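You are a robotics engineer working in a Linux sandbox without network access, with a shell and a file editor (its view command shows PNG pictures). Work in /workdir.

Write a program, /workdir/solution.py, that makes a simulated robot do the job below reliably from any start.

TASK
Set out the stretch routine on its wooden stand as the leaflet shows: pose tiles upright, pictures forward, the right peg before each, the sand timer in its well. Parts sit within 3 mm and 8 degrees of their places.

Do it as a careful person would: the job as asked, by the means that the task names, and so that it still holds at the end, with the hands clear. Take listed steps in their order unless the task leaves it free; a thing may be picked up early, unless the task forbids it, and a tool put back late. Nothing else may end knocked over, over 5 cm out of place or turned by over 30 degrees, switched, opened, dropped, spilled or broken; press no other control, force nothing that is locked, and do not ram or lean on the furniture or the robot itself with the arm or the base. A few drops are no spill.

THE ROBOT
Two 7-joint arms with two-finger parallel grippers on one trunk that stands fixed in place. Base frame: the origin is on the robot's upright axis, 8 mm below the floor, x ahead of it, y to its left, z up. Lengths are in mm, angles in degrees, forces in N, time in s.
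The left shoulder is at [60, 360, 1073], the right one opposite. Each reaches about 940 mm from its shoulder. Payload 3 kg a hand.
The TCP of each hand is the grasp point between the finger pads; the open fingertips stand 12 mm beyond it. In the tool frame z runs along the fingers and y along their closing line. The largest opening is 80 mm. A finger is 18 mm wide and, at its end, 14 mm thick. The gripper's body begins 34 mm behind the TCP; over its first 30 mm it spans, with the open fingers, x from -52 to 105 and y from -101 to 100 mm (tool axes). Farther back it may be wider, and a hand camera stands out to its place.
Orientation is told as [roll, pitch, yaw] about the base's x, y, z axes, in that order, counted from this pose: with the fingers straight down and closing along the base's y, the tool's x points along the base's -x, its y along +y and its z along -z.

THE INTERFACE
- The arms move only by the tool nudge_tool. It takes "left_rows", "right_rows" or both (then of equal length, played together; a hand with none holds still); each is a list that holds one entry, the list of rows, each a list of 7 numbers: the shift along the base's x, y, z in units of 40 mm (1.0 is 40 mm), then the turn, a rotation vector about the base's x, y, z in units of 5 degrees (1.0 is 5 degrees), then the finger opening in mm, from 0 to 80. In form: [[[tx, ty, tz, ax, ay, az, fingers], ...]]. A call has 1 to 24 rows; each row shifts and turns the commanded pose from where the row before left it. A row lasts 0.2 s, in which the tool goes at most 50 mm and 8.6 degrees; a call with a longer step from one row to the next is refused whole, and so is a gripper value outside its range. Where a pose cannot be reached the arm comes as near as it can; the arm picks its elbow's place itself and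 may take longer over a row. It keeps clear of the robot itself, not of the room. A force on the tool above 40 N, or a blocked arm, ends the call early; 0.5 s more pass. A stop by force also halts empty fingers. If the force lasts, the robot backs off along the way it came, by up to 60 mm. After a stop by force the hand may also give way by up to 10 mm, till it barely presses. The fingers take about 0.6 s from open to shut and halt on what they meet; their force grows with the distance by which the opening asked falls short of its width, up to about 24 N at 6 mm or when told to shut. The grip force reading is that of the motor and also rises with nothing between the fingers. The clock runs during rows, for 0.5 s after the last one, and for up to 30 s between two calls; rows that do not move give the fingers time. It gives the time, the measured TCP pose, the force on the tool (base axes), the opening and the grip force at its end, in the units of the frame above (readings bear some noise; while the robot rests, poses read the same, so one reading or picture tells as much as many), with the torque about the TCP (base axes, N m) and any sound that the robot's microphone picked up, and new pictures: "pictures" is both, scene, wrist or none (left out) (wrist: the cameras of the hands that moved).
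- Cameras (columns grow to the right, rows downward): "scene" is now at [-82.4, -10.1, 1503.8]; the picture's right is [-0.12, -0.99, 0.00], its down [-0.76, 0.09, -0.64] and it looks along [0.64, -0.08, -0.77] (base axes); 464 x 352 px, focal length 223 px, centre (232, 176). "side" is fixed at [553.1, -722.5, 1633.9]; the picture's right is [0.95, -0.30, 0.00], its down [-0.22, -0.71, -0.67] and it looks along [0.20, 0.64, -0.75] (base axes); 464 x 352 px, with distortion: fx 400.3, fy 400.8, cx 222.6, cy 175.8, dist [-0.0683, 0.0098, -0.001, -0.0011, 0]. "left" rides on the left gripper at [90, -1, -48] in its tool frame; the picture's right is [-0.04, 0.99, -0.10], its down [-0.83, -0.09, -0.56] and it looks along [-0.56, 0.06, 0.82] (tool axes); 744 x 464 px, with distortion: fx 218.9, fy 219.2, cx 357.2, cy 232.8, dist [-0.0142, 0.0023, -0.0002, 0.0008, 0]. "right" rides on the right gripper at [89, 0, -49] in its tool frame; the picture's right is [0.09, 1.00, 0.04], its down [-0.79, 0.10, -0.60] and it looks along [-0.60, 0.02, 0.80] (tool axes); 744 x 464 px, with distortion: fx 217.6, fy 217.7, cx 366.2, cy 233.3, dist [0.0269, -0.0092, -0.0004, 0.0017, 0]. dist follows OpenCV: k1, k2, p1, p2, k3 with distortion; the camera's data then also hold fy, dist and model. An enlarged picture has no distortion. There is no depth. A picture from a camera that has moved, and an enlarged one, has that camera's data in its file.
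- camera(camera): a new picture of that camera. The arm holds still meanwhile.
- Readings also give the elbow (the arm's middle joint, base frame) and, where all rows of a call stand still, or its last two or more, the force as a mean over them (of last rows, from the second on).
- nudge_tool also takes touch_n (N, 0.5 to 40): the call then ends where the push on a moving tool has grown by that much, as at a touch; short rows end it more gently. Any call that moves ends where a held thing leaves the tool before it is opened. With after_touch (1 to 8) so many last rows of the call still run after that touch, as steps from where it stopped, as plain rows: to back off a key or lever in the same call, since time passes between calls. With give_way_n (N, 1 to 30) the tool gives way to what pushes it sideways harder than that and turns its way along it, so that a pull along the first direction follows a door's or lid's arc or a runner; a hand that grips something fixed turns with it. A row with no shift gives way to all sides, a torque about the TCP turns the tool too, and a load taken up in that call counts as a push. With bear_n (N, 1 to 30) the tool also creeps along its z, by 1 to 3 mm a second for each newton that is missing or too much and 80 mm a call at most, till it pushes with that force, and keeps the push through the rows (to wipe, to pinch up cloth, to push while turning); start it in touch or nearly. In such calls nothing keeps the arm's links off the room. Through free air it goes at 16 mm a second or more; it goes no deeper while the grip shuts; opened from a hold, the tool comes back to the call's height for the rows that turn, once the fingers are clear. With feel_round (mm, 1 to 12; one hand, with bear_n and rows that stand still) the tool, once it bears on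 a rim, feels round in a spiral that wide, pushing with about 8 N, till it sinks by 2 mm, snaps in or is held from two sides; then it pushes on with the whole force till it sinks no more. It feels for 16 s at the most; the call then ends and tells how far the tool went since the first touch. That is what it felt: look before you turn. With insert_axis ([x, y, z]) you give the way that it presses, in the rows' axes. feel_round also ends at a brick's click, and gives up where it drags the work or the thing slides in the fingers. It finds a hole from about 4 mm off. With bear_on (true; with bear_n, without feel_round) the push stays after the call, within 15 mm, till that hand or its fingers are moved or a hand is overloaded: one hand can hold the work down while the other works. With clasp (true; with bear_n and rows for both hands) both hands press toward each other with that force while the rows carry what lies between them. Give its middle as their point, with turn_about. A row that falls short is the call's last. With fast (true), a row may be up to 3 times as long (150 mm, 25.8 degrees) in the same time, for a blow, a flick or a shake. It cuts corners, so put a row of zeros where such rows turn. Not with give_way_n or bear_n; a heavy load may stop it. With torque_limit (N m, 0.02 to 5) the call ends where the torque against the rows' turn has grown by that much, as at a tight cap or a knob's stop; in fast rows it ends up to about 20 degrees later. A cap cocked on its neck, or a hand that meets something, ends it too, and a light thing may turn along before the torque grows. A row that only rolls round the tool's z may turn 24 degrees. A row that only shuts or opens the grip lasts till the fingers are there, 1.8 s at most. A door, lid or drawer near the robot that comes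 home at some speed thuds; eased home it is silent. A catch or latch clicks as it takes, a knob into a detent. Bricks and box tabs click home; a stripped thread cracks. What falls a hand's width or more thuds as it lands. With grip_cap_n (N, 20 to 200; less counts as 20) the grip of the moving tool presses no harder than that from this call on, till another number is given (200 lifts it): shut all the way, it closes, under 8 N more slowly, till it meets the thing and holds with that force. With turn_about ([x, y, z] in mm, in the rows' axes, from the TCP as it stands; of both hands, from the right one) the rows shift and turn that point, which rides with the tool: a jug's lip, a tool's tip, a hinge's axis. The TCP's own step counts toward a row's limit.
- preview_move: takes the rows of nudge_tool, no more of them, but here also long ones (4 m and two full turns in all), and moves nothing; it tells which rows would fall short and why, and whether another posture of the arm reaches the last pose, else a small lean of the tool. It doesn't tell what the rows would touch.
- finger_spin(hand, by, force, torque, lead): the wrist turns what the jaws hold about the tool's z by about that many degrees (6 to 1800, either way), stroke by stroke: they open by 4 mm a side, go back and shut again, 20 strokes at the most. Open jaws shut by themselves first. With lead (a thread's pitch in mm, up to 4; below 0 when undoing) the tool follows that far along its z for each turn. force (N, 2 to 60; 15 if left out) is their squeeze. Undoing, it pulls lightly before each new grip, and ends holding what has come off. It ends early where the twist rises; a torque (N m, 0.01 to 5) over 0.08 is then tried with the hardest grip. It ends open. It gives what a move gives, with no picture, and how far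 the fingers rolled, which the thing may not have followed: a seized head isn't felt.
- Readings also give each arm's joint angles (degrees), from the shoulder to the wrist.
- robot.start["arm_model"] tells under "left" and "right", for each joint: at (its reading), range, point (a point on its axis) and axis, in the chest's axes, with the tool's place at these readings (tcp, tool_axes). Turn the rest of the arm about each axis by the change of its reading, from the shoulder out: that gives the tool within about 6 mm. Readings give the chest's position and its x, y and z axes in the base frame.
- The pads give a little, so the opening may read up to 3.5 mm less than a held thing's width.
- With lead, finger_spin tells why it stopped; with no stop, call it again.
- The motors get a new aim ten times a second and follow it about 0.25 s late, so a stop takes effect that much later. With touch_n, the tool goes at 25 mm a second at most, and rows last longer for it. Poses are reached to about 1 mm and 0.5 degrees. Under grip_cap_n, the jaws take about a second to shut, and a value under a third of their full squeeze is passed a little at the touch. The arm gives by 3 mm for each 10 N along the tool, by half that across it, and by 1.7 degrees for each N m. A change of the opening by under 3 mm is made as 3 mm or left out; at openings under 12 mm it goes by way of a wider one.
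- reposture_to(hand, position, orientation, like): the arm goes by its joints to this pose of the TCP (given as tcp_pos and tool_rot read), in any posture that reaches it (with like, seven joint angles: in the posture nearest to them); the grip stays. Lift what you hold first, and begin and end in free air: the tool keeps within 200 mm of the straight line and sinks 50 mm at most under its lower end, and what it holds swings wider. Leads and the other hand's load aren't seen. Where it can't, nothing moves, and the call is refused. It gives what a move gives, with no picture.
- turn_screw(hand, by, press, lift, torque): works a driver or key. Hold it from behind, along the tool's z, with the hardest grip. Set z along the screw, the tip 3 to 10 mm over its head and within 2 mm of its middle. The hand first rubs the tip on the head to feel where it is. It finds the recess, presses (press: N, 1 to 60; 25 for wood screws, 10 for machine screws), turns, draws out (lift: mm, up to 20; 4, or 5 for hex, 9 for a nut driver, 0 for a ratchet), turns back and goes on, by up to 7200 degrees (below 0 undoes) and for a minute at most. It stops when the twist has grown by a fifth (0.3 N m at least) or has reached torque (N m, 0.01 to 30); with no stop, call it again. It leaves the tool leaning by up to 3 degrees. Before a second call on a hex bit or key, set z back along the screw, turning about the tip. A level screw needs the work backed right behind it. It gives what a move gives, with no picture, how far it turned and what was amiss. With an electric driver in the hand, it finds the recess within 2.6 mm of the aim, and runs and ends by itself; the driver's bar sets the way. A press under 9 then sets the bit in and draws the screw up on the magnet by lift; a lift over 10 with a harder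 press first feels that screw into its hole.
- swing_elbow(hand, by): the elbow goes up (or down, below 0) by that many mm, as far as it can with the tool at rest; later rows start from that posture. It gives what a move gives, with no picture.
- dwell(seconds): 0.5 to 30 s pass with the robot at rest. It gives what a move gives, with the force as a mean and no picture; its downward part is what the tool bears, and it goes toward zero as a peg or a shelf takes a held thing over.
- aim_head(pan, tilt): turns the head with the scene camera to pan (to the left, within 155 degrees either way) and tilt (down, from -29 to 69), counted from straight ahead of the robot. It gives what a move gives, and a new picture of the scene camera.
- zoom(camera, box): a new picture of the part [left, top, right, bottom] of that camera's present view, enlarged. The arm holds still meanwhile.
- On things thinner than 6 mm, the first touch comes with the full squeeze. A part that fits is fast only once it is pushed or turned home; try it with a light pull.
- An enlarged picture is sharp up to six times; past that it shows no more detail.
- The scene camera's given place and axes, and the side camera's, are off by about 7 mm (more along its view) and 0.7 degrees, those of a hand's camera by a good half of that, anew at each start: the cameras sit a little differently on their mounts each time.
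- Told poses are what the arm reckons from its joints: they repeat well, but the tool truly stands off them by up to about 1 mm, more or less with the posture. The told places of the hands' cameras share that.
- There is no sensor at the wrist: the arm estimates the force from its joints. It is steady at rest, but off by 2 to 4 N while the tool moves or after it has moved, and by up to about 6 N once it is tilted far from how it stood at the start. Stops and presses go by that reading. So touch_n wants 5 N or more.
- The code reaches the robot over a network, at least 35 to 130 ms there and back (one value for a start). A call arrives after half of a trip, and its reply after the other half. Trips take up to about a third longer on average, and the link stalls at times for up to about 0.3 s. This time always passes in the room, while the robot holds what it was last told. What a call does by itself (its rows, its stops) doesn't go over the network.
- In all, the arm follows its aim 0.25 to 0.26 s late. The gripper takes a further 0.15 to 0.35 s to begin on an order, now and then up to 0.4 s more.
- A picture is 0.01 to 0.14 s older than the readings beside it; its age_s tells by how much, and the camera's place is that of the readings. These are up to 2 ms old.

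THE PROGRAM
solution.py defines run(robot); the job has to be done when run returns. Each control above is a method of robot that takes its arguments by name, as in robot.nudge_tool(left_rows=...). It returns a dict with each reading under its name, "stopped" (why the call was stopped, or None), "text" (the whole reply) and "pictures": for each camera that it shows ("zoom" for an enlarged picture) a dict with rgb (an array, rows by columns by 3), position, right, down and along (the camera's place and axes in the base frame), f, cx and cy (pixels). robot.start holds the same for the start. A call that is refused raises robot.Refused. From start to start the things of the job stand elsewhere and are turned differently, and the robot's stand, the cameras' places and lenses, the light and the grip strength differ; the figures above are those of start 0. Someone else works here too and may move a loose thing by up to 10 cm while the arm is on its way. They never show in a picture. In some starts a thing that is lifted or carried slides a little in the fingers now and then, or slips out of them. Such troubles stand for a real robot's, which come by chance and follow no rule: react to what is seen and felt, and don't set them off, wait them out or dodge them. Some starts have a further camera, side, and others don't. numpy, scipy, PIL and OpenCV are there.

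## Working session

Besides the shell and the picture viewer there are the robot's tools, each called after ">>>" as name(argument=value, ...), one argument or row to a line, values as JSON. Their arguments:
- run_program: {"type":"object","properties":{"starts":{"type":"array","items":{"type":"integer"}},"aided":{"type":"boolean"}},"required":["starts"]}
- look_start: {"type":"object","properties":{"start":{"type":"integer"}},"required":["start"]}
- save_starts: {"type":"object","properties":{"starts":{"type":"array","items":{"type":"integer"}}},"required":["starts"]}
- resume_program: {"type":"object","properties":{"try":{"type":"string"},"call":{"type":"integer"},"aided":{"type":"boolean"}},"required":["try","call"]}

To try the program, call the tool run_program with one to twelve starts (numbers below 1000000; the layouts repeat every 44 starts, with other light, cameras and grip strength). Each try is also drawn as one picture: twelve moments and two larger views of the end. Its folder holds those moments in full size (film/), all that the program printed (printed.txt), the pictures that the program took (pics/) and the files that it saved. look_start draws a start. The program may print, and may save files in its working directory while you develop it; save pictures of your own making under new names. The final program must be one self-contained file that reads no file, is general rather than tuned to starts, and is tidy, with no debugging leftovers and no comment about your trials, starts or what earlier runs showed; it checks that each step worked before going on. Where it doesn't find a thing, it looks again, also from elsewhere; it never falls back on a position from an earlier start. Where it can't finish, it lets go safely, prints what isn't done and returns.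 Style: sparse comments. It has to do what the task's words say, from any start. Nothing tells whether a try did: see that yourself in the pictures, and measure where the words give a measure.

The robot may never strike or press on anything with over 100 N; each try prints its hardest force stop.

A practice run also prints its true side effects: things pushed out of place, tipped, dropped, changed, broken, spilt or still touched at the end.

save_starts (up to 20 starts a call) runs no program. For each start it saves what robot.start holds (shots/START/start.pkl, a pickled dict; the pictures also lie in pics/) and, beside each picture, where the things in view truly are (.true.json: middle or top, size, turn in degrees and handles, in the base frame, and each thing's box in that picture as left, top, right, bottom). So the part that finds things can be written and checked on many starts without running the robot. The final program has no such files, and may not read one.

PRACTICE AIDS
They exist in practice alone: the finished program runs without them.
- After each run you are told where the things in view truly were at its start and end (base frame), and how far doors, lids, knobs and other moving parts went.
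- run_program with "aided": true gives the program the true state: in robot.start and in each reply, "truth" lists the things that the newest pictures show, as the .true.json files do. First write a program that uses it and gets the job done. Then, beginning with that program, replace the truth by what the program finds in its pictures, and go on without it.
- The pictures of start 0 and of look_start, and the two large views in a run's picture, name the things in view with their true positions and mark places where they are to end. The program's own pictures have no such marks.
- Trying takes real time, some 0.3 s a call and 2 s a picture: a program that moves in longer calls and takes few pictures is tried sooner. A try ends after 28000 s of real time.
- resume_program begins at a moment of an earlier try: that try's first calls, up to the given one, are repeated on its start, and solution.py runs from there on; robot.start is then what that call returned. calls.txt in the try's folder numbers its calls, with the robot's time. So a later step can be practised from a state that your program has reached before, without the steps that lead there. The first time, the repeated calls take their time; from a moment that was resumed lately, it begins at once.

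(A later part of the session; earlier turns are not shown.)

```bash
cd /workdir && cat src/h_job.py
```

```text
# ---------------------------------------------------------------- the job

# Where the left hand takes pictures from (the right one mirrored): x, y, z, lean and twist.
CALIBRATION_POSTS = [(50, 0, 140, 15, 0), (0, 70, 140, 25, -90), (-20, 0, 140, 10, -180),
                     (30, 0, 135, 50, -180)]
SURVEY_POSTS = [(110, 140, 150, 30, -180), (-40, 60, 150, 30, -180), (-140, 190, 150, 30, -180)]
SEATED = (2.5, 6)
PECKS = [(0, 0), (1.6, 0), (-1.6, 0), (0, 1.6), (0, -1.6), (3.2, 0), (-3.2, 0)]


class Job:
    def __init__(self, robot):
        self.robot = robot
        self.arms = [Arm(robot, name) for name in ('left', 'right')]
        self.head = Camera(robot, 'scene')
        self.scene = self.planner = None
        self.goals, self.mishaps, self.doubted, self.put_aside = {}, [], [], []
        self.setbacks, self.impasses = Counter(), 0

    # Moving about

    def too_near(self, arm, tools, opening=None):
        """Which of the poses bring the hand or its load too near to something."""
        obstacles = self.scene.solids() + self.scene.keep_outs() if self.scene else []
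        bodies = [(hand_boxes(arm.width), 10)]
        if opening is not None:
            bodies.append((finger_boxes(opening), 10))
        if arm.part:
            kind = arm.part.kind
            bodies.append((placed(kind.boxes, arm.held), 10 if kind is PEG else 16))
        near = np.zeros(tools.size // 16, bool)
        for boxes, sag in bodies:
            near[gaps(shifted(tools.reshape(-1, 4, 4), -sag * UP), boxes, obstacles, 8)[0]] = True
        return near.reshape(tools.shape[:-2])

    def way(self, arm, *ends, opening=None):
        """Stops that lead to above each of the ends, every leg just over what lies under it."""
        stops = []
        for leg in zip((arm.aim, *ends), ends):
            for height in min(tool[2, 3] for tool in leg) + np.arange(0, 240, 8):
                first, last = (arm.within_reach(shifted(tool, max(height - tool[2, 3], 0) * UP), 3)
                               for tool in leg)
                tools = np.array([first] + arm.between(first, last, 15))
                if not self.too_near(arm, tools, opening).any():
                    break
            stops += [first, last]
        return stops

    def travel(self, arm, end):
        arm.go(*self.way(arm, end), end)

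    def fall_risks(self, arm, legs):
        """For each row of poses, how bad it is for a load: long, high or near the table's edge."""
        rises, blocked = np.zeros(legs.shape[:-3]), np.ones(legs.shape[:-3], bool)
        while blocked.any():
            raised = shifted(legs[blocked], rises[blocked, None, None] * UP)
            blocked[blocked] = self.too_near(arm, raised).any(1)
            rises += 12 * blocked
        feet = (inverse(self.scene.mat.pose) @ legs @ arm.held)[..., :3, 3]
        exposure = 1 + (OPEN_GROUND[0][0] - feet[..., 0]).clip(0).mean(-1) / 20
        steps = np.diff(legs[..., :3, :], axis=-3)
        lengths = np.sum(norm(steps[..., 3]) + 170 * norm(steps[..., 0]), -1)
        lengths += (110 + rises + 90 * (rises > 0)) * (lengths > 1)
        return lengths * exposure * (0.2 + ((feet[..., 0, 2] + rises) / 80) ** 2)

    def way_out(self, arm, tool, turns):
        """Stops that take a load to the open ground before the stand, where it is to be turned.

        They lead round tall things where that is safer than to pass over them.
        """
        mat = self.scene.mat.pose
        start = apply(inverse(mat) @ tool @ arm.held, arm.part.kind.heart)
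        ends = (start.clip(*OPEN_GROUND) + grid([0], range(-80, 81, 40), [0])).clip(*OPEN_GROUND)
        routes = np.array([[(0, 0), (lane, first * y), (lane, last * y), (x, y), (x, y)]
                           for x, y, _ in np.unique(ends, axis=0) - start
                           for lane in range(-100, 121, 20)
                           for first, last in ((0, 0), (0, 1), (0.5, 0.5), (0.5, 1), (1, 1))])
        shifts = np.linspace(routes[:, :-1], routes[:, 1:], len(turns), axis=2) @ mat[:3, :2].T
        legs = pose(shifts) @ np.broadcast_arrays(tool, tool, tool, pose(tool[:3, 3], turns))
        beyond = (10 - arm.spare_reach(legs[:, 1:, 0])).clip(0)
        best = legs[np.argmin(self.fall_risks(arm, legs).sum(1) + 20 * beyond.max(1))]
        return [leg[-1] for leg in best if norm((leg[-1] - leg[0])[:3, 3]) > 1]

    def low_way(self, arm, end):
        """A way for a load, by the open ground unless it is short."""
        if norm((end - arm.aim)[:2, 3]) < 80 and norm(turn_of(inverse(end) @ arm.aim)) < 20:
            return self.way(arm, end)
        turns = turn_of(np.array(arm.between(arm.aim, end)))
        turns = turns[np.linspace(0, len(turns) - 1, 9).astype(int)]
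        out, back = (self.way_out(arm, tool, turns) for tool in (arm.aim, end))
        return self.way(arm, *out, *back[::-1], end)

    def park(self, but=None):
        for arm in self.arms:
            if arm is not but and not arm.rests():
                try:
                    self.travel(arm, arm.rest)
                except Trouble:
                    raised = shifted(arm.pose, (arm.rest - arm.pose)[2, 3] * UP)
                    arm.go(arm.within_reach(raised, 40))
                arm.unwind()

    def look_from(self, arm, frame, post):
        x, y, z, lean, twist = post
        tool = frame @ pose((x, y * arm.side, z), (0, -lean, 0)) @ level(0, 0, 0, twist * arm.side)
        self.park(but=arm)
        with suppress(Trouble):
            self.travel(arm, arm.within_reach(tool @ TOOL_DOWN, 25))
        return arm.look()

    # Looking things over

    def find_stand_by_head(self):
        for pan, tilt in ((0, 40), (0, 50), (18, 40), (-18, 40)):
            wide = View(self.robot.aim_head(pan=pan, tilt=tilt)['pictures']['scene'], self.head)
            middle = np.array([750, 10 * pan, 810])
            view = self.head.zoom(wide, middle + grid((-150, 300), (-400, 400), [20]))
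            stand = find_stand(view, (*middle, 0), (180, 220, 25, 12))
            if stand is not None:
                return stand
        raise Trouble('the stand is not to be seen')

    def head_views(self, frame):
        self.park()
        wide = self.head.look()
        halves = [grid((-160, 150), (-10 * side, 340 * side), (0, 70)) for side in (1, -1)]
        return [self.head.zoom(wide, apply(frame, half)) for half in halves]

    def calibrate_cameras(self):
        self.park()
        stand = self.find_stand_by_head()
        views = self.head_views(stand)
        sightings = [(view, find_digits(view, stand, [])) for view in views]
        for arm, post in itertools.product(self.arms, CALIBRATION_POSTS):
            views.append(self.look_from(arm, stand, post))
            seen = find_stand(views[-1], (*stand[:3, 3], yaw_of(stand)), (45, 36, 25, 3))
            if seen is not None:
                sightings.append((views[-1], find_digits(views[-1], seen, [])))
        cameras = [self.head] + [arm.camera for arm in self.arms]
        stand = calibrate(sightings, [camera.mount for camera in cameras], stand)
        bare = apply(stand, grid((-60, -50, -40), np.arange(-130, 150, 10), [0]))
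        for camera in cameras:
            camera.grey = np.median(np.concatenate(
                [sample(view.rgb, view.project(bare[view.sees(bare, placed(STAND.boxes, stand))]))
                 for view in views if view.camera is camera]), axis=0)
        note('calibrated', stand, {c.name: (c.mount, c.grey) for c in cameras}, [len(d) for _, d in sightings])
        self.scene = Scene(stand)
        self.planner = Planner(self.scene, self.arms, self.mishaps)

    def leaflet_views(self):
        mat = self.scene.mat.pose
        self.park()
        for spread in (270, 420):
            behind = apply(mat, grid((250, 450), (-spread, spread), (0, 280)))
            yield self.head.zoom(self.head.look(), behind)
        for arm in self.arms:
            yield self.look_from(arm, mat, (0, 0, 170, 25, 0))

    def read_routine(self):
        for view in self.leaflet_views():
            routine = read_leaflet(view, apply(self.scene.mat.pose, (350, 0, 130)))
            if routine:
                tiles = [Part(TILE, colour, figure=figure) for colour, figure, _ in routine]
                pegs = [Part(PEG, colour) for _, _, colour in routine]
                timer = [Part(TIMER, 'white')]
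                self.scene.parts = tiles + timer + pegs
                self.goals = {seat: part.colour for parts in (tiles, pegs, timer)
                              for seat, part in zip(self.scene.sockets[parts[0].kind], parts)}
                return
        raise Trouble('the leaflet cannot be read')

    def survey(self, retry):
        """Looks from all round, from other places in a retry, and finds everything anew."""
        scene = self.scene
        posts = SURVEY_POSTS + retry * RANDOM.uniform(-15, 15, (3, 5)) * (1, 1, 0, 0, 0)
        views = [self.look_from(arm, scene.mat.pose, post)
                 for arm in sorted(self.arms, key=Arm.rests) for post in posts]
        views += self.head_views(scene.mat.pose)
        scene.move(scene.stand, follow_stand(views, scene.stand.pose, scene.others()))
        scene.find(views, least=0.48 - 0.02 * retry)
        for fixture in scene.racks + [scene.strip]:
            fixture.pose = refine(fixture, fixture.pose, views, scene.solids(fixture), ON_A_TOP)
        note('survey', [(str(p), p.pose) for p in scene.parts + scene.fixtures])

    def check_place(self, part, view):
        """Makes sure that a part is still where it was, as far as the view shows that place."""
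        shifts, blockers = grid(*[np.arange(-12, 13, 1.5)] * 2, [0]), self.scene.solids(part)
        poses, near = pose(shifts) @ part.pose, norm(shifts) < 3.1
        hits, counts = np.add(evidence(part, poses, [view], blockers),
                              edge_evidence(part, poses, view, blockers))
        scores = hits / (counts + 10)
        note('there', str(part), counts[near].min(), scores[near].max(), scores.max(), view.mm_per_pixel(part.pose[:3, 3]))
        if counts[near].min() > 40 and scores[near].max() < max(0.3, scores.max() - 0.12):
            # A doubt is raised once for each place; if the survey finds the part there, that holds.
            if not any(norm(part.pose[:3, 3] - place) < 3 for place in self.doubted):
                self.doubted.append(part.pose[:3, 3])
                raise Trouble(f'the {part} does not seem to be where it was')

    # Taking and putting

    def reach_for(self, move, opening):
        """Brings the hand to just above the part and looks at it; gives the corrected tool pose."""
        arm, part, scene, rise = move.arm, move.part, self.scene, approach(move.part, move.tool)
        grip, above = inverse(part.pose) @ move.tool, shifted(move.tool, rise)
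        self.park(but=arm)
        first, last = self.way(arm, above, opening=opening)
        arm.go(first)
        arm.set_fingers(opening)
        arm.go(last, above)
        view = arm.look()
        for other in scene.parts:
            if other is part or (other.boxes and not scene.socket_of(other)
                                 and norm(other.pose[:3, 3] - arm.pose[:3, 3]) < 200):
                self.check_place(other, view)
        turnable = part.kind is TILE or abs(part.pose[2, 2]) < 0.9
        part.pose = refine(part, part.pose, [view], scene.solids(part),
                           (2, 2, 0.2, 0.2, 0.2, 3 if turnable else 0.01))
        note('seen', str(part), part.pose)
        arm.go(shifted(part.pose @ grip, rise - 8 * unit(rise)))
        return part.pose @ grip

    def drag(self, move):
        arm = move.arm
        note('drag', str(move.part), move.cost, arm.name, move.tool, move.drag)
        self.setbacks[move.part] += 1
        self.mishaps.append((arm, move.tool, 1))
        short = arm.feel(shifted(self.reach_for(move, 0), -6 * UP), 6)
        note('pressed', short, arm.force)
        if 1 < short < 10:
            arm.play([shifted(arm.pose, -2 * UP)] * 2)
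            arm.feel(shifted(arm.aim, move.drag), 14)
            note('dragged', 0, arm.force)
        arm.go(shifted(arm.aim, 25 * UP), step=10)

    def grasp(self, move):
        arm, part, rise = move.arm, move.part, approach(move.part, move.tool)
        opening = self.planner.opening(move)
        tool = self.reach_for(move, opening)
        short = arm.feel(tool, 8)
        if short > 3:
            arm.go(shifted(arm.aim, rise))
            raise Trouble(f'the hand met something on its way to the {part}')
        arm.set_fingers(move.width - SQUEEZE)
        note('gripped', str(part), short, arm.width, arm.force)
        if not -4 < arm.width - move.width < 2:
            arm.set_fingers(opening)
            arm.go(shifted(arm.aim, rise), step=8)
            raise Trouble(f'the fingers did not get hold of the {part}')
        off = inverse(arm.pose) @ tool
        arm.held = pose(off[:3, 3] * (1, 0, 1), turn_of(off) * (0, 1, 0)) @ move.held
        arm.part, arm.taken, part.pose = part, arm.pose, None

    def take(self, move):
        """Lifts the part, unless the arm cannot reach both ends of the move or the hold is poor."""
        arm, (_, seat, spin) = move.arm, self.planner.put(move, move.held, move.onward)
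        stops = [shifted(move.tool, approach(move.part, move.tool)), move.tool,
                 seat.pose @ spin @ inverse(move.held)]
        note('move', str(move.part), move.cost, arm.name, move.width, move.tool, str(seat.fixture), seat.pose)
        self.park(but=arm)
        if not arm.reaches(*stops):
            self.mishaps.append((arm, stops[2 if arm.reaches(*stops[:2]) else 1], np.inf))
            note('unreachable')
            return False
        self.grasp(move)
        origin = arm.pose @ arm.held
        shifts = grid(*[np.arange(-1.5, 1.6, 0.5)] * 3)
        guesses = pose(shifts) @ arm.held
        scores = closeness(arm.part, arm.pose @ guesses, self.close_up(arm, arm.look()),
                           self.scene.solids())
        arm.apparent = guesses[np.argmax(scores - 0.01 * norm(shifts) ** 2)]
        note('reference', str(arm.part), arm.pose @ arm.held, arm.pose @ arm.apparent)
        # What sticks in a fixture is drawn out along itself.
        buried = touching(placed(move.part.kind.boxes, origin), self.scene.furniture(), within=-5)
        way = origin[:3, 2] * np.sign(origin[2, 2] + 0.3) if buried else UP
        stuck = arm.feel(shifted(arm.aim, 22 * way), 9) > 3
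        if not stuck and self.holds_well(arm, move):
            return True
        note('regrip', stuck)
        self.mishaps.append((arm, move.tool, 0.3))
        arm.feel(shifted(arm.taken, -2 * UP), 7)
        if not stuck and (arm.pose @ arm.held)[2, 3] > origin[2, 3] + 3:
            # It does not go back, and would topple if it were let go.
            note('carry on')
            arm.go(shifted(arm.aim, 10 * UP), step=7)
            return True
        self.let_go(arm, origin)
        if stuck or not self.scene.socket_of(move.part):
            raise Trouble(f'the {move.part} could not be lifted safely')
        return False

    def holds_well(self, arm, move):
        self.check_hold(arm, arm.look())
        pads, before = (apply(inverse(held), 3 * UP) for held in (arm.held, move.held))
        kind = arm.part.kind
        return norm(pads - before) < 5 or (abs(pads - kind.heart) < kind.half).all()

    @staticmethod
    def close_up(arm, view):
        if arm.part.kind is not PEG:
            return view
        around = apply(arm.pose @ arm.held, grid((-20, 20), (-20, 20), (-14, 40)))
        return arm.camera.zoom(view, around)

    def check_hold(self, arm, view):
        """Notes how the part has slid between the fingers; downward is the likeliest way."""
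        view, blockers = self.close_up(arm, view), self.scene.solids()
        slides = grid(np.arange(-22, 23), [0], np.arange(-22, 23))
        slides = slides[norm(slides) < (12 if arm.part.kind is PEG else 30)]
        downs = unit(np.linspace(-arm.taken[2, :3], -arm.pose[2, :3], 9) * (1, 0, 1))
        along = slides @ downs.T
        askew = np.sqrt((norm(slides) ** 2 - abs(along).max(1) ** 2).clip(0))
        doubt = 0.035 + 0.08 * (along.max(1) < 0) + 0.06 * (askew - 0.8).clip(0, 2)
        scores = closeness(arm.part, arm.pose @ pose(slides) @ arm.apparent, view, blockers)
        least = 4.5 if arm.part.kind is TILE else 2.1
        slide = slides[np.argmax(scores - doubt * (norm(slides) > least))]
        if norm(slide) > least:
            arm.held, arm.apparent = shifted(arm.held, slide), shifted(arm.apparent, slide)
        note('hold', str(arm.part), arm.pose @ arm.held, slide, scores[norm(slides) < 2.1].max(), scores.max())

    def check_seat(self, seat, view, load):
        """Measures where the seat's fixture stands, by the same picture as the part in the hand."""
        scene, fixture = self.scene, seat.fixture
        blockers = scene.solids(fixture) + load
        if fixture is scene.stand:
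            digits = find_digits(view, fixture.pose, blockers)
            note('digits', list(digits))
            if len(digits) >= 2:
                scene.move(fixture, fit_stand(view, digits, fixture.pose, (2, 2, 0.7, 0.5)))
            elif not digits and len(find_digits(view, fixture.pose, blockers, 36)) >= 2:
                raise Trouble('the stand does not seem to be where it was')
        elif seat.depth:
            scene.move(fixture, refine(fixture, fixture.pose, [view], blockers, ON_A_TOP))
        note('seat', str(fixture), fixture.pose)

    def line_up(self, arm, seat, spin):
        """Brings the part to just above its seat; gives the tool's pose that seats it."""
        tool = seat.pose @ spin @ inverse(arm.held)
        arm.go(*self.low_way(arm, shifted(tool, (seat.depth + 20) * UP)))
        for _ in range(4):
            view = arm.look()
            self.check_hold(arm, view)
            self.check_seat(seat, view, placed(arm.part.kind.boxes, arm.pose @ arm.held))
            tool = seat.pose @ spin @ inverse(arm.held)
            above = shifted(tool, (seat.depth + 6) * UP)
            off = arm.pose[:3, 3] - above[:3, 3]
            arm.go(shifted(above, np.clip(off[2], 0, 18) * UP), step=15)
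            if norm(off) < 3:
                break
            if off[2] > 3 and arm.feel(above, 8) > 3:
                raise Trouble(f'the {arm.part} met something above its seat')
        return tool

    def lower(self, arm, seat, tool):
        """Lowers the part into its seat; where it meets the rim, it tries again a little aside."""
        sideways = across(tool[:3, 1], UP)
        for onward, aside in PECKS if seat.depth else PECKS[:1]:
            target = shifted(tool, onward * np.cross(sideways, UP) + aside * sideways - 2 * UP)
            if onward or aside:
                lifted = shifted(arm.pose, 3 * UP)
                arm.go(lifted, shifted(target, (lifted[2, 3] - target[2, 3]) * UP))
            short = arm.feel(target, 12 if seat.depth else 7) - 2
            note('lower', onward, aside, short, arm.force)
            if 2.5 < short < seat.depth - 0.5:
                arm.wiggle()
                short = arm.feel(target, 15) - 2
                note('lower', onward, aside, short, arm.force)
            if short < -1.2:
                short += arm.feel(shifted(target, -18 * UP), 7) - 18
                note('lower', onward, aside, short, arm.force)
            if short < (seat.depth - 6 if seat.depth else 8):
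                return
        raise Trouble(f'the {arm.part} does not go into its seat')

    def put(self, move):
        """Seats the part; where that fails it goes elsewhere, and all is looked over anew."""
        arm, onward, trouble, failed = move.arm, move.onward, None, []
        for _ in range(3):
            cost, seat, spin = self.planner.put(move, arm.held, onward)
            try:
                if np.isfinite(cost):
                    self.lower(arm, seat, self.line_up(arm, seat, spin))
                    note('put', str(move.part), True, arm.force)
                    self.let_go(arm, seat.pose @ spin)
            except Trouble as failure:
                note('put', str(move.part), False, arm.force)
                trouble = failure
                if arm.part:
                    failed.append(seat.fixture)
                    self.mishaps.append((arm, seat.pose @ spin @ inverse(arm.held), 2))
                    arm.go(shifted(arm.aim, 22 * UP), step=7)
            if not arm.part:
                break
            seats = self.scene.stopovers(move.part)
            costs = self.planner.onward(move.part, move.goals, seats)[1]
            onward = {seat: costs.get(seat, 20) + 10 * (seat.fixture in failed) for seat in seats}
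        if trouble or arm.part:
            raise trouble or Trouble(f'there is no seat for the {move.part}')

    def set_down(self, arm):
        """Puts what the hand holds down as it is, on a free spot near the middle of the mat."""
        scene, part = self.scene, arm.part
        corners, spots = apply(arm.pose @ arm.held, part.kind.corners), scene.spots()[::23]
        tools = pose(spots - (*corners.mean(0)[:2], corners[:, 2].min())) @ arm.pose
        remoteness = norm(spots - apply(scene.mat.pose, (-50, 0, 0))) / 100
        for height in range(0, 60, 10):
            tools = shifted(tools, min(height, 10) * UP)
            costs = self.planner.hand_costs(part, tools, np.full(len(tools), arm.width))
            costs = costs[self.arms.index(arm)] + remoteness
            hovering = shifted(tools, 12 * UP) @ arm.held
            costs[gaps(hovering, part.kind.boxes, scene.solids(), 8)[0]] += 10
            if np.isfinite(costs.min()):
                self.travel(arm, shifted(tools[costs.argmin()], 20 * UP))
                arm.feel(shifted(tools[costs.argmin()], -(height + 10) * UP), 7)
                return self.let_go(arm, arm.pose @ arm.held)
        raise Trouble(f'there is no room for the {part}')

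    @staticmethod
    def let_go(arm, at):
        part, arm.part = arm.part, None
        part.pose = at
        arm.set_fingers(arm.opening + SQUEEZE + FINGER_PLAY)
        arm.go(shifted(arm.aim, approach(part, arm.aim)), step=10)

    def slide_stand(self, handle, by):
        """Slides the stand along its x; the tile in the given slot serves as a handle."""
        stand, tile = self.scene.stand, self.holder(handle)
        shift, slack = by * stand.pose[:3, 0], 5 * np.sign(by) * stand.pose[:3, 0]
        ends = shifted(tile.pose @ GRIPS[TILE].poses, shift + slack)
        move = self.planner.best_grip(tile, np.array([arm.strain(ends) for arm in self.arms]))
        if np.isinf(move.cost):
            raise Trouble('the stand cannot be taken hold of')
        self.mishaps.append((move.arm, move.tool, 0.2))
        self.grasp(move)
        arm, start = move.arm, move.arm.aim
        short = arm.feel(shifted(start, shift + slack), 25)
        shift *= np.clip(1 - (short - 2) / abs(by), 0, 1)
        note('slid', by, short, arm.force)
        arm.go(shifted(start, shift), step=4)
        self.scene.move(stand, shifted(stand.pose, shift))
        self.let_go(arm, handle.pose)

    # The whole

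    def holder(self, goal):
        """The part that sits rightly in a goal, if any."""
        for part in self.scene.parts:
            if (part.kind is goal.kind and part.colour == self.goals[goal] and part.pose is not None
                    and (goal.misfit(part.pose) < SEATED).all()):
                return part
        return None

    def open_goals(self, but=()):
        """The goals that are still to be filled, each with the parts that could fill it."""
        holders = {goal: self.holder(goal) for goal in self.goals}
        loose = [part for part in self.scene.parts
                 if part.pose is not None and part not in (*holders.values(), *but)]
        return [(goal, [part for part in loose if part.kind is goal.kind and part.colour == colour])
                for goal, colour in self.goals.items() if not holders[goal]]

    def make_room(self, space, but=None):
        """A move that takes one of the parts in the space out of it, if there is one."""
        for part in self.scene.parts:
            if part is not but and self.put_aside.count(part) < 3:
                if touching(part.boxes, space, 2) and (move := self.planner.aside(part, space)):
                    self.put_aside.append(part)
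                    return move
        return None

    def next_move(self, first=None):
        """A grip, else a move that makes room for one, else the same for a drag."""
        given_up = [part for part, count in self.setbacks.items() if count >= 10]
        pairs = self.open_goals(self.put_aside + given_up)
        pairs.sort(key=lambda pair: pair[0] is not first)
        stubborn = [(goal, [part for part in parts if self.setbacks[part] in (4, 7)])
                    for goal, parts in pairs]
        for kind, chosen in (DragPlanner, stubborn), (Planner, pairs), (DragPlanner, pairs):
            if move := kind(self.scene, self.arms, self.mishaps).choose(chosen):
                return move
            lenient = kind(self.scene, self.arms, self.mishaps, toll=3)
            if blocked := lenient.choose(chosen):
                space = lenient.space(blocked)
                if not touching(self.scene.others(blocked.part), space, within=-0.5):
                    return blocked
                if move := self.make_room(space, but=blocked.part):
                    return move
        return self.planner.choose(self.open_goals(given_up))

    def shortfall(self):
        """How much nearer the stand has to be for the arms to reach its back row well."""
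        bare = Planner(Scene(self.scene.mat.pose), self.arms, [])
        for pull in (0, 20, 28, 36):
            bare.scene.stand.pose = self.scene.mat.pose @ pose((-pull, 0, 0))
            slots = [seat.pose for seat in bare.scene.sockets[TILE][:4]]
            costs = bare.grip_costs(self.scene.parts[0], slots, GRIPS[TILE])[0] + GRIPS[TILE].costs
            if costs.min((0, 2, 3)).max() < 0.7:
                break
        return pull

    def step(self):
        """Does the next thing that there is to do; tells whether there was any."""
        scene, handle = self.scene, self.scene.sockets[TILE][6]
        pull = self.shortfall()
        busy = any(parts for _, parts in self.open_goals())
        # After an impasse the stand goes back, which widens the ground before it.
        wanted = pull if busy and self.impasses in (0, 2) else 0
        off = (inverse(scene.stand.pose) @ scene.mat.pose)[0, 3] - wanted
        if not pull or abs(off) < 6:
            move = self.next_move()
        elif not self.holder(handle):
            move = self.next_move(first=handle)
        elif not (move := self.make_room([box((-32 + min(off, 0), -12), (-185, 185), (0, 24),
                                              scene.stand.pose)])):
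            self.slide_stand(handle, off)
            self.survey(0)
            return True
        try:
            if move and move.drag is not None:
                self.drag(move)
                self.survey(0)
            elif move and self.take(move):
                self.put(move)
        except Trouble:
            self.setbacks[move.part] += 1
            self.mishaps.append((move.arm, move.tool, 0.5))
            raise
        self.impasses += busy and not move
        return bool(move)

    def clear_hands(self):
        for arm in self.arms:
            if arm.part:
                self.set_down(arm)

    def set_out(self):
        self.calibrate_cameras()
        self.read_routine()
        steps = idle = 0
        for _ in range(40):
            try:
                self.clear_hands()
                self.survey(retry=idle)
                idle += 1
                if self.scene.missing() and idle < 2:
                    continue
                while steps < 90 and self.step():
                    steps, idle = steps + 1, 0
            except (Trouble, self.robot.Refused) as trouble:
                print(trouble)
                note('trouble', str(trouble))
                idle = 0
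            if idle >= (4 if self.open_goals() else 1):
                return


def run(robot):
    job = Job(robot)
    for stage in (job.set_out, job.clear_hands, job.park):
        try:
            stage()
        except (Trouble, robot.Refused) as trouble:
            print(trouble)
    if not job.goals:
        print('not done: nothing has been set out')
    for goal, colour in job.goals.items():
        if not job.holder(goal):
            print(f'not done: the {colour} {goal.kind.name} is not in its place')
```

```bash
cd /workdir && cat src/g_plan.py src/e_scene.py
```

```text
# ---------------------------------------------------------------- choosing grips and stopovers

FINGER_PLAY, SQUEEZE, ASKEW = 6, 8, 8


@dataclass
class Grips:
    """Ways to hold a part: the tool's pose on it, the width and a cost for each."""
    poses: np.ndarray
    widths: np.ndarray
    costs: np.ndarray

    def __getitem__(self, index):
        return Grips(self.poses[index], self.widths[index], self.costs[index])


def leaning(lean):
    """From a frame midway between the pads, with y along their closing line, to the tool."""
    return pose(turn=np.multiply.outer(lean, (0, -1, 0))) @ level(0, 0, 3, 180) @ TOOL_DOWN


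def usual_grips(*families):
    """Where a part is thinner than the fingers are wide, shallow grips take it off a top."""
    grips = []
    for frame, width, radius, leans, cost in families:
        for lean in sorted({*leans, *np.negative(leans)}):
            corner = 9 * (abs(np.cos(np.radians(lean))) + abs(np.sin(np.radians(lean))))
            ease = cost + min(((lean - 28) / 55) ** 2, 0.7)
            depths = [(0, ease)] if abs(lean) <= 90 else []
            if abs(lean) >= 40 and radius < 20:
                depths.append((-np.sign(lean) * max(corner + 1.2 - radius, 0), ease + 1.2))
            grips += [(frame @ pose((back, 0, 0)) @ leaning(lean), width, price)
                      for back, price in depths]
    return Grips(*map(np.array, zip(*grips)))


def random_grips(kind, count=15000):
    """Grips all over a part, for one that lies where the usual ones do not fit."""
    grips = []
    for height, turn, width, spread in PINCHES[kind]:
        shares = RANDOM.uniform(-1, 1, (count, 3)) * (1, 0, 1)
        spins, leans = RANDOM.uniform(0, 360, (2, count))
        poses = pose(height * UP, turn) @ pose(shares * spread) @ leaning(leans)
        costs = 2.5 + np.sum(shares ** 4, 1)
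        for boxes, room in ((PALM_BOXES, 4), (finger_boxes(width + 4), 1.9)):
            costs[gaps(poses, boxes, kind.boxes, room)[0]] = np.inf
        poses = level(0, 0, 0, spins * (kind is not TILE)) @ poses
        grips.append((poses, np.full(count, width), costs))
    return Grips(*map(np.concatenate, zip(*grips)))


TILE_HOLDS = [(pose((0, 0, 47)), 52, 4, (0, 10, 20, 30, 40, 48, 60), 0),
              (pose((0, 0, 53)), 52, 4, (0, 10, 20, 30, 39, 48, 60), 0.15),
              (pose((0, 0, 58)), 52, 4, (0, 10, 20, 30, 40, 48, 60, 75), 0.3),
              (pose((0, 0, 65)), 52, 4, (0, 10, 20, 30, 39, 48, 60), 0.7),
              (pose((0, 0, 38)), 52, 4, (60, 75, 90, 110, 130), 0.3),
              (pose((0, 0, 52), (0, 0, 90)), 8, 26, (0,), 1.5),
              (pose((0, 0, 60), (0, 0, 90)), 8, 26, (30, 60, 90), 2),
              (pose((0, 0, 36), (90, 0, 0)), 72, 4, (60, 90, 120), 1.5)]
GRIPS = {
    TILE: usual_grips(*[(level(0, 0, 0, yaw) @ frame, *rest)
                        for yaw in (0, 180) for frame, *rest in TILE_HOLDS]),
    PEG: usual_grips((pose((0, 0, 25)), 14, 7, (0, 10, 20, 30, 38), 0),
                     (pose((0, 0, 29)), 14, 7, (0, 10, 20, 30, 38, 45, 55, 65, 75, 90), 0.1),
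                     (pose((0, 0, 24)), 14, 7, (90, 110, 130), 0.2),
                     (pose((0, 0, 17), (90, 0, 0)), 34, 7, (60, 90, 120), 1.5)),
    TIMER: usual_grips((pose((0, 0, 68)), 26, 13, (0, 15, 30, 45, 60, 75, 90, 120), 0))}
PINCHES = {TILE: [(36, (0, 0, 0), 52, (10, 0, 36)), (36, (90, 0, 0), 72, (10, 0, 26)),
                  (36, (0, 0, 90), 8, (28, 0, 38))],
           PEG: [(24, (0, 0, 0), 14, (7, 0, 12)), (17, (90, 0, 0), 34, (7, 0, 7)),
                 (2, (0, 0, 0), 8, (7, 0, 5))],
           TIMER: [(height, (0, 0, 0), 26, (7, 0, 12)) for height in (10, 70)]}


@dataclass
class Move:
    """The next step for a part: a grip with what is left to do from each seat, or a drag."""
    cost: float
    part: Part
    arm: Arm
    tool: np.ndarray
    held: np.ndarray = None
    width: float = 0
    goals: list = None
    onward: dict = None
    drag: np.ndarray = None


def approach(part, tools):
    """The way back from a grip that takes the open fingers clear of the part."""
    way = across(UP, tools[..., :3, 1])
    top = (apply(part.pose, part.kind.corners) @ way.T).max(0)
    return way * (top + 27 - np.sum(tools[..., :3, 3] * way, -1))[..., None]


class Planner:
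    """Finds the cheapest chain of grips and stopovers that brings a part to its goal.

    The toll is what it costs to have another part in the way.
    """

    def __init__(self, scene, arms, mishaps, toll=np.inf):
        self.scene, self.arms, self.mishaps, self.toll = scene, arms, mishaps, toll

    def obstacles(self, part, bulky=False):
        fixed = self.scene.furniture() + self.scene.keep_outs(None if bulky else part)
        return (fixed, np.inf), (self.scene.others(part), self.toll)

    def hand_costs(self, part, tools, widths):
        """What it costs each arm to have its hand at each of the poses, fingers open."""
        costs = np.full((len(self.arms), len(tools)), np.inf)
        down = tools[:, 2, 2] < 0
        if down.any():
            costs[:, down] = [arm.strain(tools[down]) for arm in self.arms]
        for width in np.unique(widths):
            fingers = finger_boxes(min(width + FINGER_PLAY, 80))
            for boxes, least, room in ((fingers, 0.2, 2.5), (PALM_BOXES + CAMERA_BOXES, 2, 9)):
                crowding = np.zeros(len(tools))
                for obstacles, toll in self.obstacles(part, bulky=boxes is not fingers):
                    chosen = np.nonzero((widths == width) & np.isfinite(costs).any(0))[0]
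                    index, gap = gaps(tools[chosen], boxes, obstacles, room)
                    np.maximum.at(crowding, chosen[index], (1 - gap.clip(0) / room) ** 2)
                    np.add.at(costs.T, chosen[index[gap < least]], toll)
                costs += crowding
        for arm, tool, price in self.mishaps:
            alike = ((norm(tools[:, :3, 3] - tool[:3, 3]) < 15)
                     & (abs(tools - tool)[:, :3, :3].max((1, 2)) < 0.22))
            costs[self.arms.index(arm), alike] += price
        return costs

    def opening(self, move):
        """As wide an opening as there is room for round a part that is to be taken."""
        for play in range(16, FINGER_PLAY - 1, -2):
            fingers = placed(finger_boxes(move.width + play), move.tool)
            if not touching(fingers, self.scene.solids(move.part), within=1.5):
                break
        return min(move.width + play, 80)

    def grip_costs(self, part, places, grips):
        """The costs of holding the part, by arm, place, spin and grip, and the tool's poses."""
        tools = np.array(places)[:, None, None] @ part.kind.spins[:, None] @ grips.poses
        widths = np.resize(grips.widths, tools.size // 16)
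        costs = self.hand_costs(part, tools.reshape(-1, 4, 4), widths)
        return costs.reshape((-1,) + tools.shape[:3]), tools

    def best_grip(self, part, later):
        """The cheapest move with a usual grip, given what each arm's grips will cost later."""
        grips = GRIPS[part.kind]
        costs, tools = self.grip_costs(part, [part.pose], grips)
        costs = costs[:, 0] + later[:, None] + grips.costs + 1
        arm, spin, grip = np.unravel_index(costs.argmin(), costs.shape)
        return Move(costs.min(), part, self.arms[arm], tools[0, spin, grip],
                    inverse(grips.poses[grip]), grips.widths[grip])

    def rescue_grip(self, part, onward):
        """The cheapest move with any grip; it may be a little askew, as the pads align the part."""
        grips = random_grips(part.kind)
        askew = RANDOM.uniform(-ASKEW, ASKEW, (len(grips.costs), 3)) * (1, 0, 1)
        tools = part.pose @ grips.poses @ pose(turn=askew)
        costs = self.hand_costs(part, tools, grips.widths) + grips.costs + norm(askew) / 10 + 1
        fit = np.nonzero(np.isfinite(costs).any(0) & (abs(tools[:, 2, 1]) < 0.8))[0]
        for share in (0.3, 0.6, 1):
            before = shifted(tools[fit], share * approach(part, tools[fit]))
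            fit = fit[np.isfinite(self.hand_costs(part, before, grips.widths[fit])).any(0)]
        fit = fit[np.argsort(costs.min(0)[fit])[:60]]
        if not len(fit):
            return None
        later = self.grip_costs(part, [seat.pose for seat in onward], grips[fit])[0].min(2)
        costs = costs[:, fit] + (later + np.array([*onward.values()])[:, None]).min(1)
        arm, best = np.unravel_index(costs.argmin(), costs.shape)
        grip = grips[fit[best]]
        return Move(costs.min(), part, self.arms[arm], tools[fit[best]],
                    inverse(grip.poses), grip.widths)

    def onward(self, part, goals, stopovers):
        """What the rest of the way costs with each arm's grips, and from each useful seat."""
        seats, grips = goals + [seat for seat in stopovers if seat not in goals], GRIPS[part.kind]
        there = self.grip_costs(part, [seat.pose for seat in seats], grips)[0].min(2)
        tolls = np.array([0.1 if seat.depth else 1.2 if seat.rest in (1, 2) else 3
                          for seat in seats])
        rest = np.where(np.arange(len(seats)) < len(goals), tolls - 0.1, np.inf)
        for _ in range(6):
            later = (there + rest[:, None]).min(1)
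            rest = np.minimum(rest, (there + later[:, None] + grips.costs + 1).min((0, 2)) + tolls)
        return later, {seat: cost for seat, cost in zip(seats, rest) if np.isfinite(cost)}

    def plan(self, part, goals):
        """Tries a direct move, then stopovers, then any grip, till a move is good enough."""
        goals = [goal for goal in goals if np.isfinite(self.toll) or self.scene.is_free(goal, part)]
        if not goals:
            return None
        for choice, enough in enumerate((2.3, 5.5, 12)):
            later, onward = self.onward(part, goals, self.scene.stopovers(part, choice))
            move = self.best_grip(part, later)
            if move.cost < enough:
                break
        else:
            if not self.scene.socket_of(part) and (rescue := self.rescue_grip(part, onward)):
                move = min(move, rescue, key=lambda move: move.cost)
        return replace(move, goals=goals, onward=onward) if np.isfinite(move.cost) else None

    def choose(self, pairs):
        """Of the pairs of goal and parts, a move for the first easy one, else for the easiest."""
        moves = []
        for goal, parts in pairs:
            moves += filter(None, (self.plan(part, [goal]) for part in parts))
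            if any(move.cost < (7.5 if move.part.pose[2, 2] > 0.9 else 16) for move in moves):
                break
        return min(moves, key=lambda move: move.cost, default=None)

    def aside(self, part, space):
        """A move that takes a part out of the space."""
        seats = [seat for seat in self.scene.stopovers(part)
                 if not touching(placed(part.kind.boxes, seat.pose), space, within=10)]
        return self.plan(part, [seat for seat in seats if not seat.rest or part.pose[2, 2] < 0.9])

    def put(self, move, held, onward):
        """The best seat for a part as it is held: the cost, the seat and the part's spin on it."""
        seats, spins = list(onward), move.part.kind.spins
        tools = np.array([seat.pose @ spins @ inverse(held) for seat in seats]).reshape(-1, 4, 4)
        costs = self.hand_costs(move.part, tools, np.full(len(tools), move.width))
        costs = costs[self.arms.index(move.arm)].reshape(len(seats), -1)
        costs += np.array(list(onward.values()))[:, None]
        seat, spin = np.unravel_index(costs.argmin(), costs.shape)
        return costs.min(), seats[seat], spins[spin]

    def space(self, move):
        """The boxes that a move needs to have free."""
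        _, seat, spin = self.put(move, move.held, move.onward)
        boxes = hand_boxes(move.width + FINGER_PLAY)
        return (placed(boxes, move.tool) + placed(boxes, seat.pose @ spin @ inverse(move.held))
                + placed(move.part.kind.boxes, seat.pose))


class DragPlanner(Planner):
    """Finds where the shut fingers can press on a fallen part to draw it out of a tight place."""

    def drags(self, part):
        """The shifts that there is room for, and how bad a place each leaves the part in."""
        shifts = np.array([level(0, 0, 0, yaw)[:3, 0] * length
                           for yaw in range(0, 360, 20) for length in (25, 50, 90)])
        ends = pose(shifts) @ part.pose
        hearts = apply(inverse(self.scene.mat.pose) @ ends, [part.kind.heart])[:, 0]
        costs = norm(hearts - hearts.clip(*OPEN_GROUND)) / 50
        grips = GRIPS[part.kind]
        costs += (self.grip_costs(part, ends, grips)[0] + grips.costs).min((0, 2, 3)).clip(0, 6)
        costs[(hearts[:, 0] < -130) & (shifts[:, 0] < 0)] = np.inf
        # A part that leans on something rides up over it.
        rise = 3 + np.ptp(apply(part.pose, part.kind.corners)[:, 2]) - 2 * part.kind.half[0]
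        for obstacles, toll in self.obstacles(part):
            for share in (0.33, 0.66, 1):
                poses = pose(share * shifts + min(rise, 25) * UP) @ part.pose
                costs[gaps(poses, part.kind.boxes, obstacles, within=-1)[0]] += toll
        return shifts, costs

    def plan(self, part, goals, count=6000):
        if self.scene.socket_of(part):
            return None
        shifts, costs = self.drags(part)
        chosen = RANDOM.choice(np.argsort(costs)[:10], count)
        middle, half = part.boxes[-1]
        top = np.sign(middle[2, :3]) * (abs(middle[2, :3]) == abs(middle[2, :3]).max())
        shares = RANDOM.uniform(-0.7, 0.7, (count, 3)) * (half > 13)
        spots = apply(middle, half * np.where(top, top, shares))
        swings = RANDOM.uniform(-40, 40, (count, 3)) * (1, 1, 0)
        tools = pose(turn=swings) @ level(0, 0, 0, RANDOM.uniform(0, 360, count)) @ TOOL_DOWN
        tips = apply(tools, grid((-8, 8), (-12, 12), [12]))
        lowest = (tips @ middle[:3, :3] @ top).argmin(1)
        tools = shifted(tools, spots - tips[np.arange(count), lowest])
        # The part follows best where the fingers lead it, near the line through its middle.
        lever = np.cross(spots - middle[:3, 3], unit(shifts[chosen]))[:, 2]
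        costs = costs[chosen] + abs(lever) / 15 + norm(swings) / 60
        costs = costs + np.max([self.hand_costs(part, shifted(tools, by), np.zeros(count)) for by in
                                (25 * UP, 0, shifts[chosen] / 2, shifts[chosen])], axis=0)
        arm, best = np.unravel_index(costs.argmin(), costs.shape)
        move = Move(costs.min(), part, self.arms[arm], tools[best], drag=shifts[chosen[best]])
        return move if np.isfinite(move.cost) else None

    def space(self, move):
        boxes = placed(hand_boxes(FINGER_PLAY), move.tool) + move.part.boxes
        return [solid for share in (0, 0.5, 1) for solid in placed(boxes, pose(share * move.drag))]


# ---------------------------------------------------------------- what is where

@dataclass(frozen=True)
class Seat:
    """A place for a part on a fixture: in a socket of some depth, or resting on its top."""
    kind: Kind
    fixture: Part
    rim: tuple
    depth: float = 0
    yaw: float = 0
    rest: int = 0

    @property
    def pose(self):
        return (self.fixture.pose @ level(*self.rim, self.yaw) @ pose(-self.depth * UP)
                @ self.kind.rests[self.rest])

    def misfit(self, frame):
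        """How many mm and degrees a part at this pose is off the seat."""
        off = inverse(self.pose) @ frame
        middle = self.kind.corners.mean(0)
        turn = norm(turn_of(off)) if self.kind is TILE else angle(off[:3, 2], UP)
        return np.array([norm(apply(off, middle) - middle), turn])


class Scene:
    def __init__(self, stand):
        self.mat, self.stand = Part(MAT, 'grey', stand), Part(STAND, 'wood', stand)
        self.racks = [Part(RACK, 'wood', stand @ pose((0, y, 0))) for y in (252, -252)]
        self.strip = Part(STRIP, 'wood', stand @ pose((-105, 0, 0)))
        self.fixtures = [self.mat, self.stand, *self.racks, self.strip]
        self.parts = []
        self.sockets = {
            TILE: [Seat(TILE, self.stand, tuple(rim), 16) for rim in SLOTS]
            + [Seat(TILE, rack, (x, 0, 12), 9) for rack in self.racks for x in (-93, -31, 31, 93)],
            PEG: [Seat(PEG, self.stand, tuple(rim), 14) for rim in HOLES]
            + [Seat(PEG, self.strip, (0, y, 18), 14) for y in range(-147, 148, 42)],
            TIMER: [Seat(TIMER, self.stand, tuple(WELL), 16)]}

    def others(self, without=None):
        return [solid for part in self.parts if part is not without for solid in part.boxes]

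    def furniture(self, without=None):
        return [solid for part in self.fixtures if part is not without for solid in part.boxes]

    def solids(self, without=None):
        return self.others(without) + self.furniture(without)

    def keep_outs(self, stray=None):
        """The zones round the other things, except where a stray part has to be fetched."""
        fetched = stray.boxes if stray and not self.socket_of(stray) else []
        return [zone for zone in placed(OTHER_THINGS, self.mat.pose)
                if not touching(fetched, [zone], within=5)]

    def is_free(self, seat, part):
        return not touching(placed(part.kind.boxes, seat.pose), self.others(part), within=5)

    def socket_of(self, part, within=8):
        return next((seat for seat in self.sockets[part.kind]
                     if part.pose is not None and seat.misfit(part.pose)[0] < within), None)

    def stopovers(self, part, choice=2):
        """The seats where a part can be put down to grip it anew: none, the sockets, or all."""
        kind, seats = part.kind, []
        if choice > 0:
            seats += [replace(seat, yaw=yaw) for seat in self.sockets[kind]
                      for yaw in ((0, 180) if kind is TILE else (0,))]
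        if choice > 1:
            tops = [(self.mat, (-51, y, 0)) for y in (-120, -40, 40, 120)]
            tops += [(rack, (x, 0, 12)) for rack in self.racks for x in (-62, 0)]
            tops += [(self.stand, (86, -150, 52))]
            seats += [Seat(kind, fixture, rim, 0, yaw, rest)
                      for fixture, rim in tops for rest in kind.steady
                      for yaw in range(0, 360, 45 if rest in (1, 2) else 90)]
        return [seat for seat in seats if self.is_free(seat, part)]

    def spots(self):
        """Points all over the tops of the fixtures and of the table round them."""
        spots = apply(self.mat.pose, grid(np.arange(-230, 260, 3), np.arange(-420, 420, 3), [-60]))
        for fixture in self.fixtures:
            for middle, half in fixture.boxes:
                over = (abs(apply(inverse(middle), spots)) < half)[:, :2].all(1)
                spots[over, 2] = spots[over, 2].clip(middle[2, 3] + half[2])
        return spots

    def move(self, fixture, new):
        """Notes a fixture's new pose; the parts in its sockets go along."""
        for part in self.parts:
            if (seat := self.socket_of(part)) and seat.fixture is fixture:
                part.pose = new @ inverse(fixture.pose) @ part.pose
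        fixture.pose = new

    def learn_tint(self, views):
        """Measures by how much the hues of all the tiles differ from the usual ones."""
        tiles, tints = [part for part in self.parts if part.kind is TILE], np.arange(-24, 25, 4)
        poses = np.array([seat.pose for seat in self.sockets[TILE]])
        fits = [sum(rating(replace(tile, tint=tint), poses, views, self.furniture()).max()
                    for tile in tiles) for tint in tints]
        for tile in tiles:
            tile.tint = np.average(tints, weights=np.exp(10 * np.array(fits)))
        note('tint', tiles[0].tint)

    def consider(self, part, guesses, views, least):
        """Takes the part to be at the best of the guesses, if the views bear that out.

        It stays level unless the views clearly show that it leans or stands proud.
        """
        blockers = self.solids(part)
        poses = np.array([refine(part, guess, views, blockers, trust)
                          for trust in (ON_A_TOP, ANYHOW) for guess in guesses])
        scores = certainty(part, poses, views, blockers)
        scores[len(guesses):] -= 0.06
        scores[gaps(poses, part.kind.boxes, self.others(part), within=-4)[0]] = 0
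        note('try', str(part), scores)
        if scores.max() > least:
            part.pose, part.certainty = poses[scores.argmax()], scores.max()

    def find_in_sockets(self, views, least):
        guesses, near = [], pose(grid((0, -2, 2), (0, -2, 2), [0]))
        for part in self.missing():
            seats = self.sockets[part.kind]
            poses = np.concatenate([seat.pose @ near for seat in seats])
            ratings = rating(part, poses, views, self.solids()).reshape(len(seats), -1)
            guesses += [(scores.max(), part, seat, seat.pose @ near[scores.argmax()])
                        for seat, scores in zip(seats, ratings)]
        for score, part, seat, guess in 2 * sorted(guesses, key=lambda guess: -guess[0]):
            if score > 0.35 and part.pose is None and self.is_free(seat, part):
                self.consider(part, [guess], views, least)

    def find(self, views, least):
        """Finds all parts anew: where they were or in a socket, else anywhere."""
        if self.missing() == self.parts:
            self.learn_tint(views)
        for part in self.parts:
            seated, before = self.socket_of(part), part.pose
            part.pose, part.certainty = None, 0
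            if before is not None:
                self.consider(part, [before], views, 0.4 if seated else least)
        self.find_in_sockets(views, least - 0.03)
        for tumbled, within in ((False, np.inf), (True, np.inf), (True, 35)):
            for part in self.parts:
                if part.certainty < 0.6 and not self.socket_of(part, within=2.5):
                    spots = self.spots()
                    if part.pose is not None:
                        heart = apply(part.pose, part.kind.heart)
                        spots = spots[norm((spots - heart)[:, :2]) < within]
                    guesses = [search(part, spots, rest, tumbled, views, self.solids(part))
                               for rest in part.kind.rests[:4]]
                    self.consider(part, guesses, views, max(least, part.certainty + 0.05 * tumbled))
        for part in self.parts:
            if part.pose is not None and part.kind is not PEG:
                part.pose = right_way_round(part, views, self.solids(part))

    def missing(self):
        return [part for part in self.parts if part.pose is None]
```

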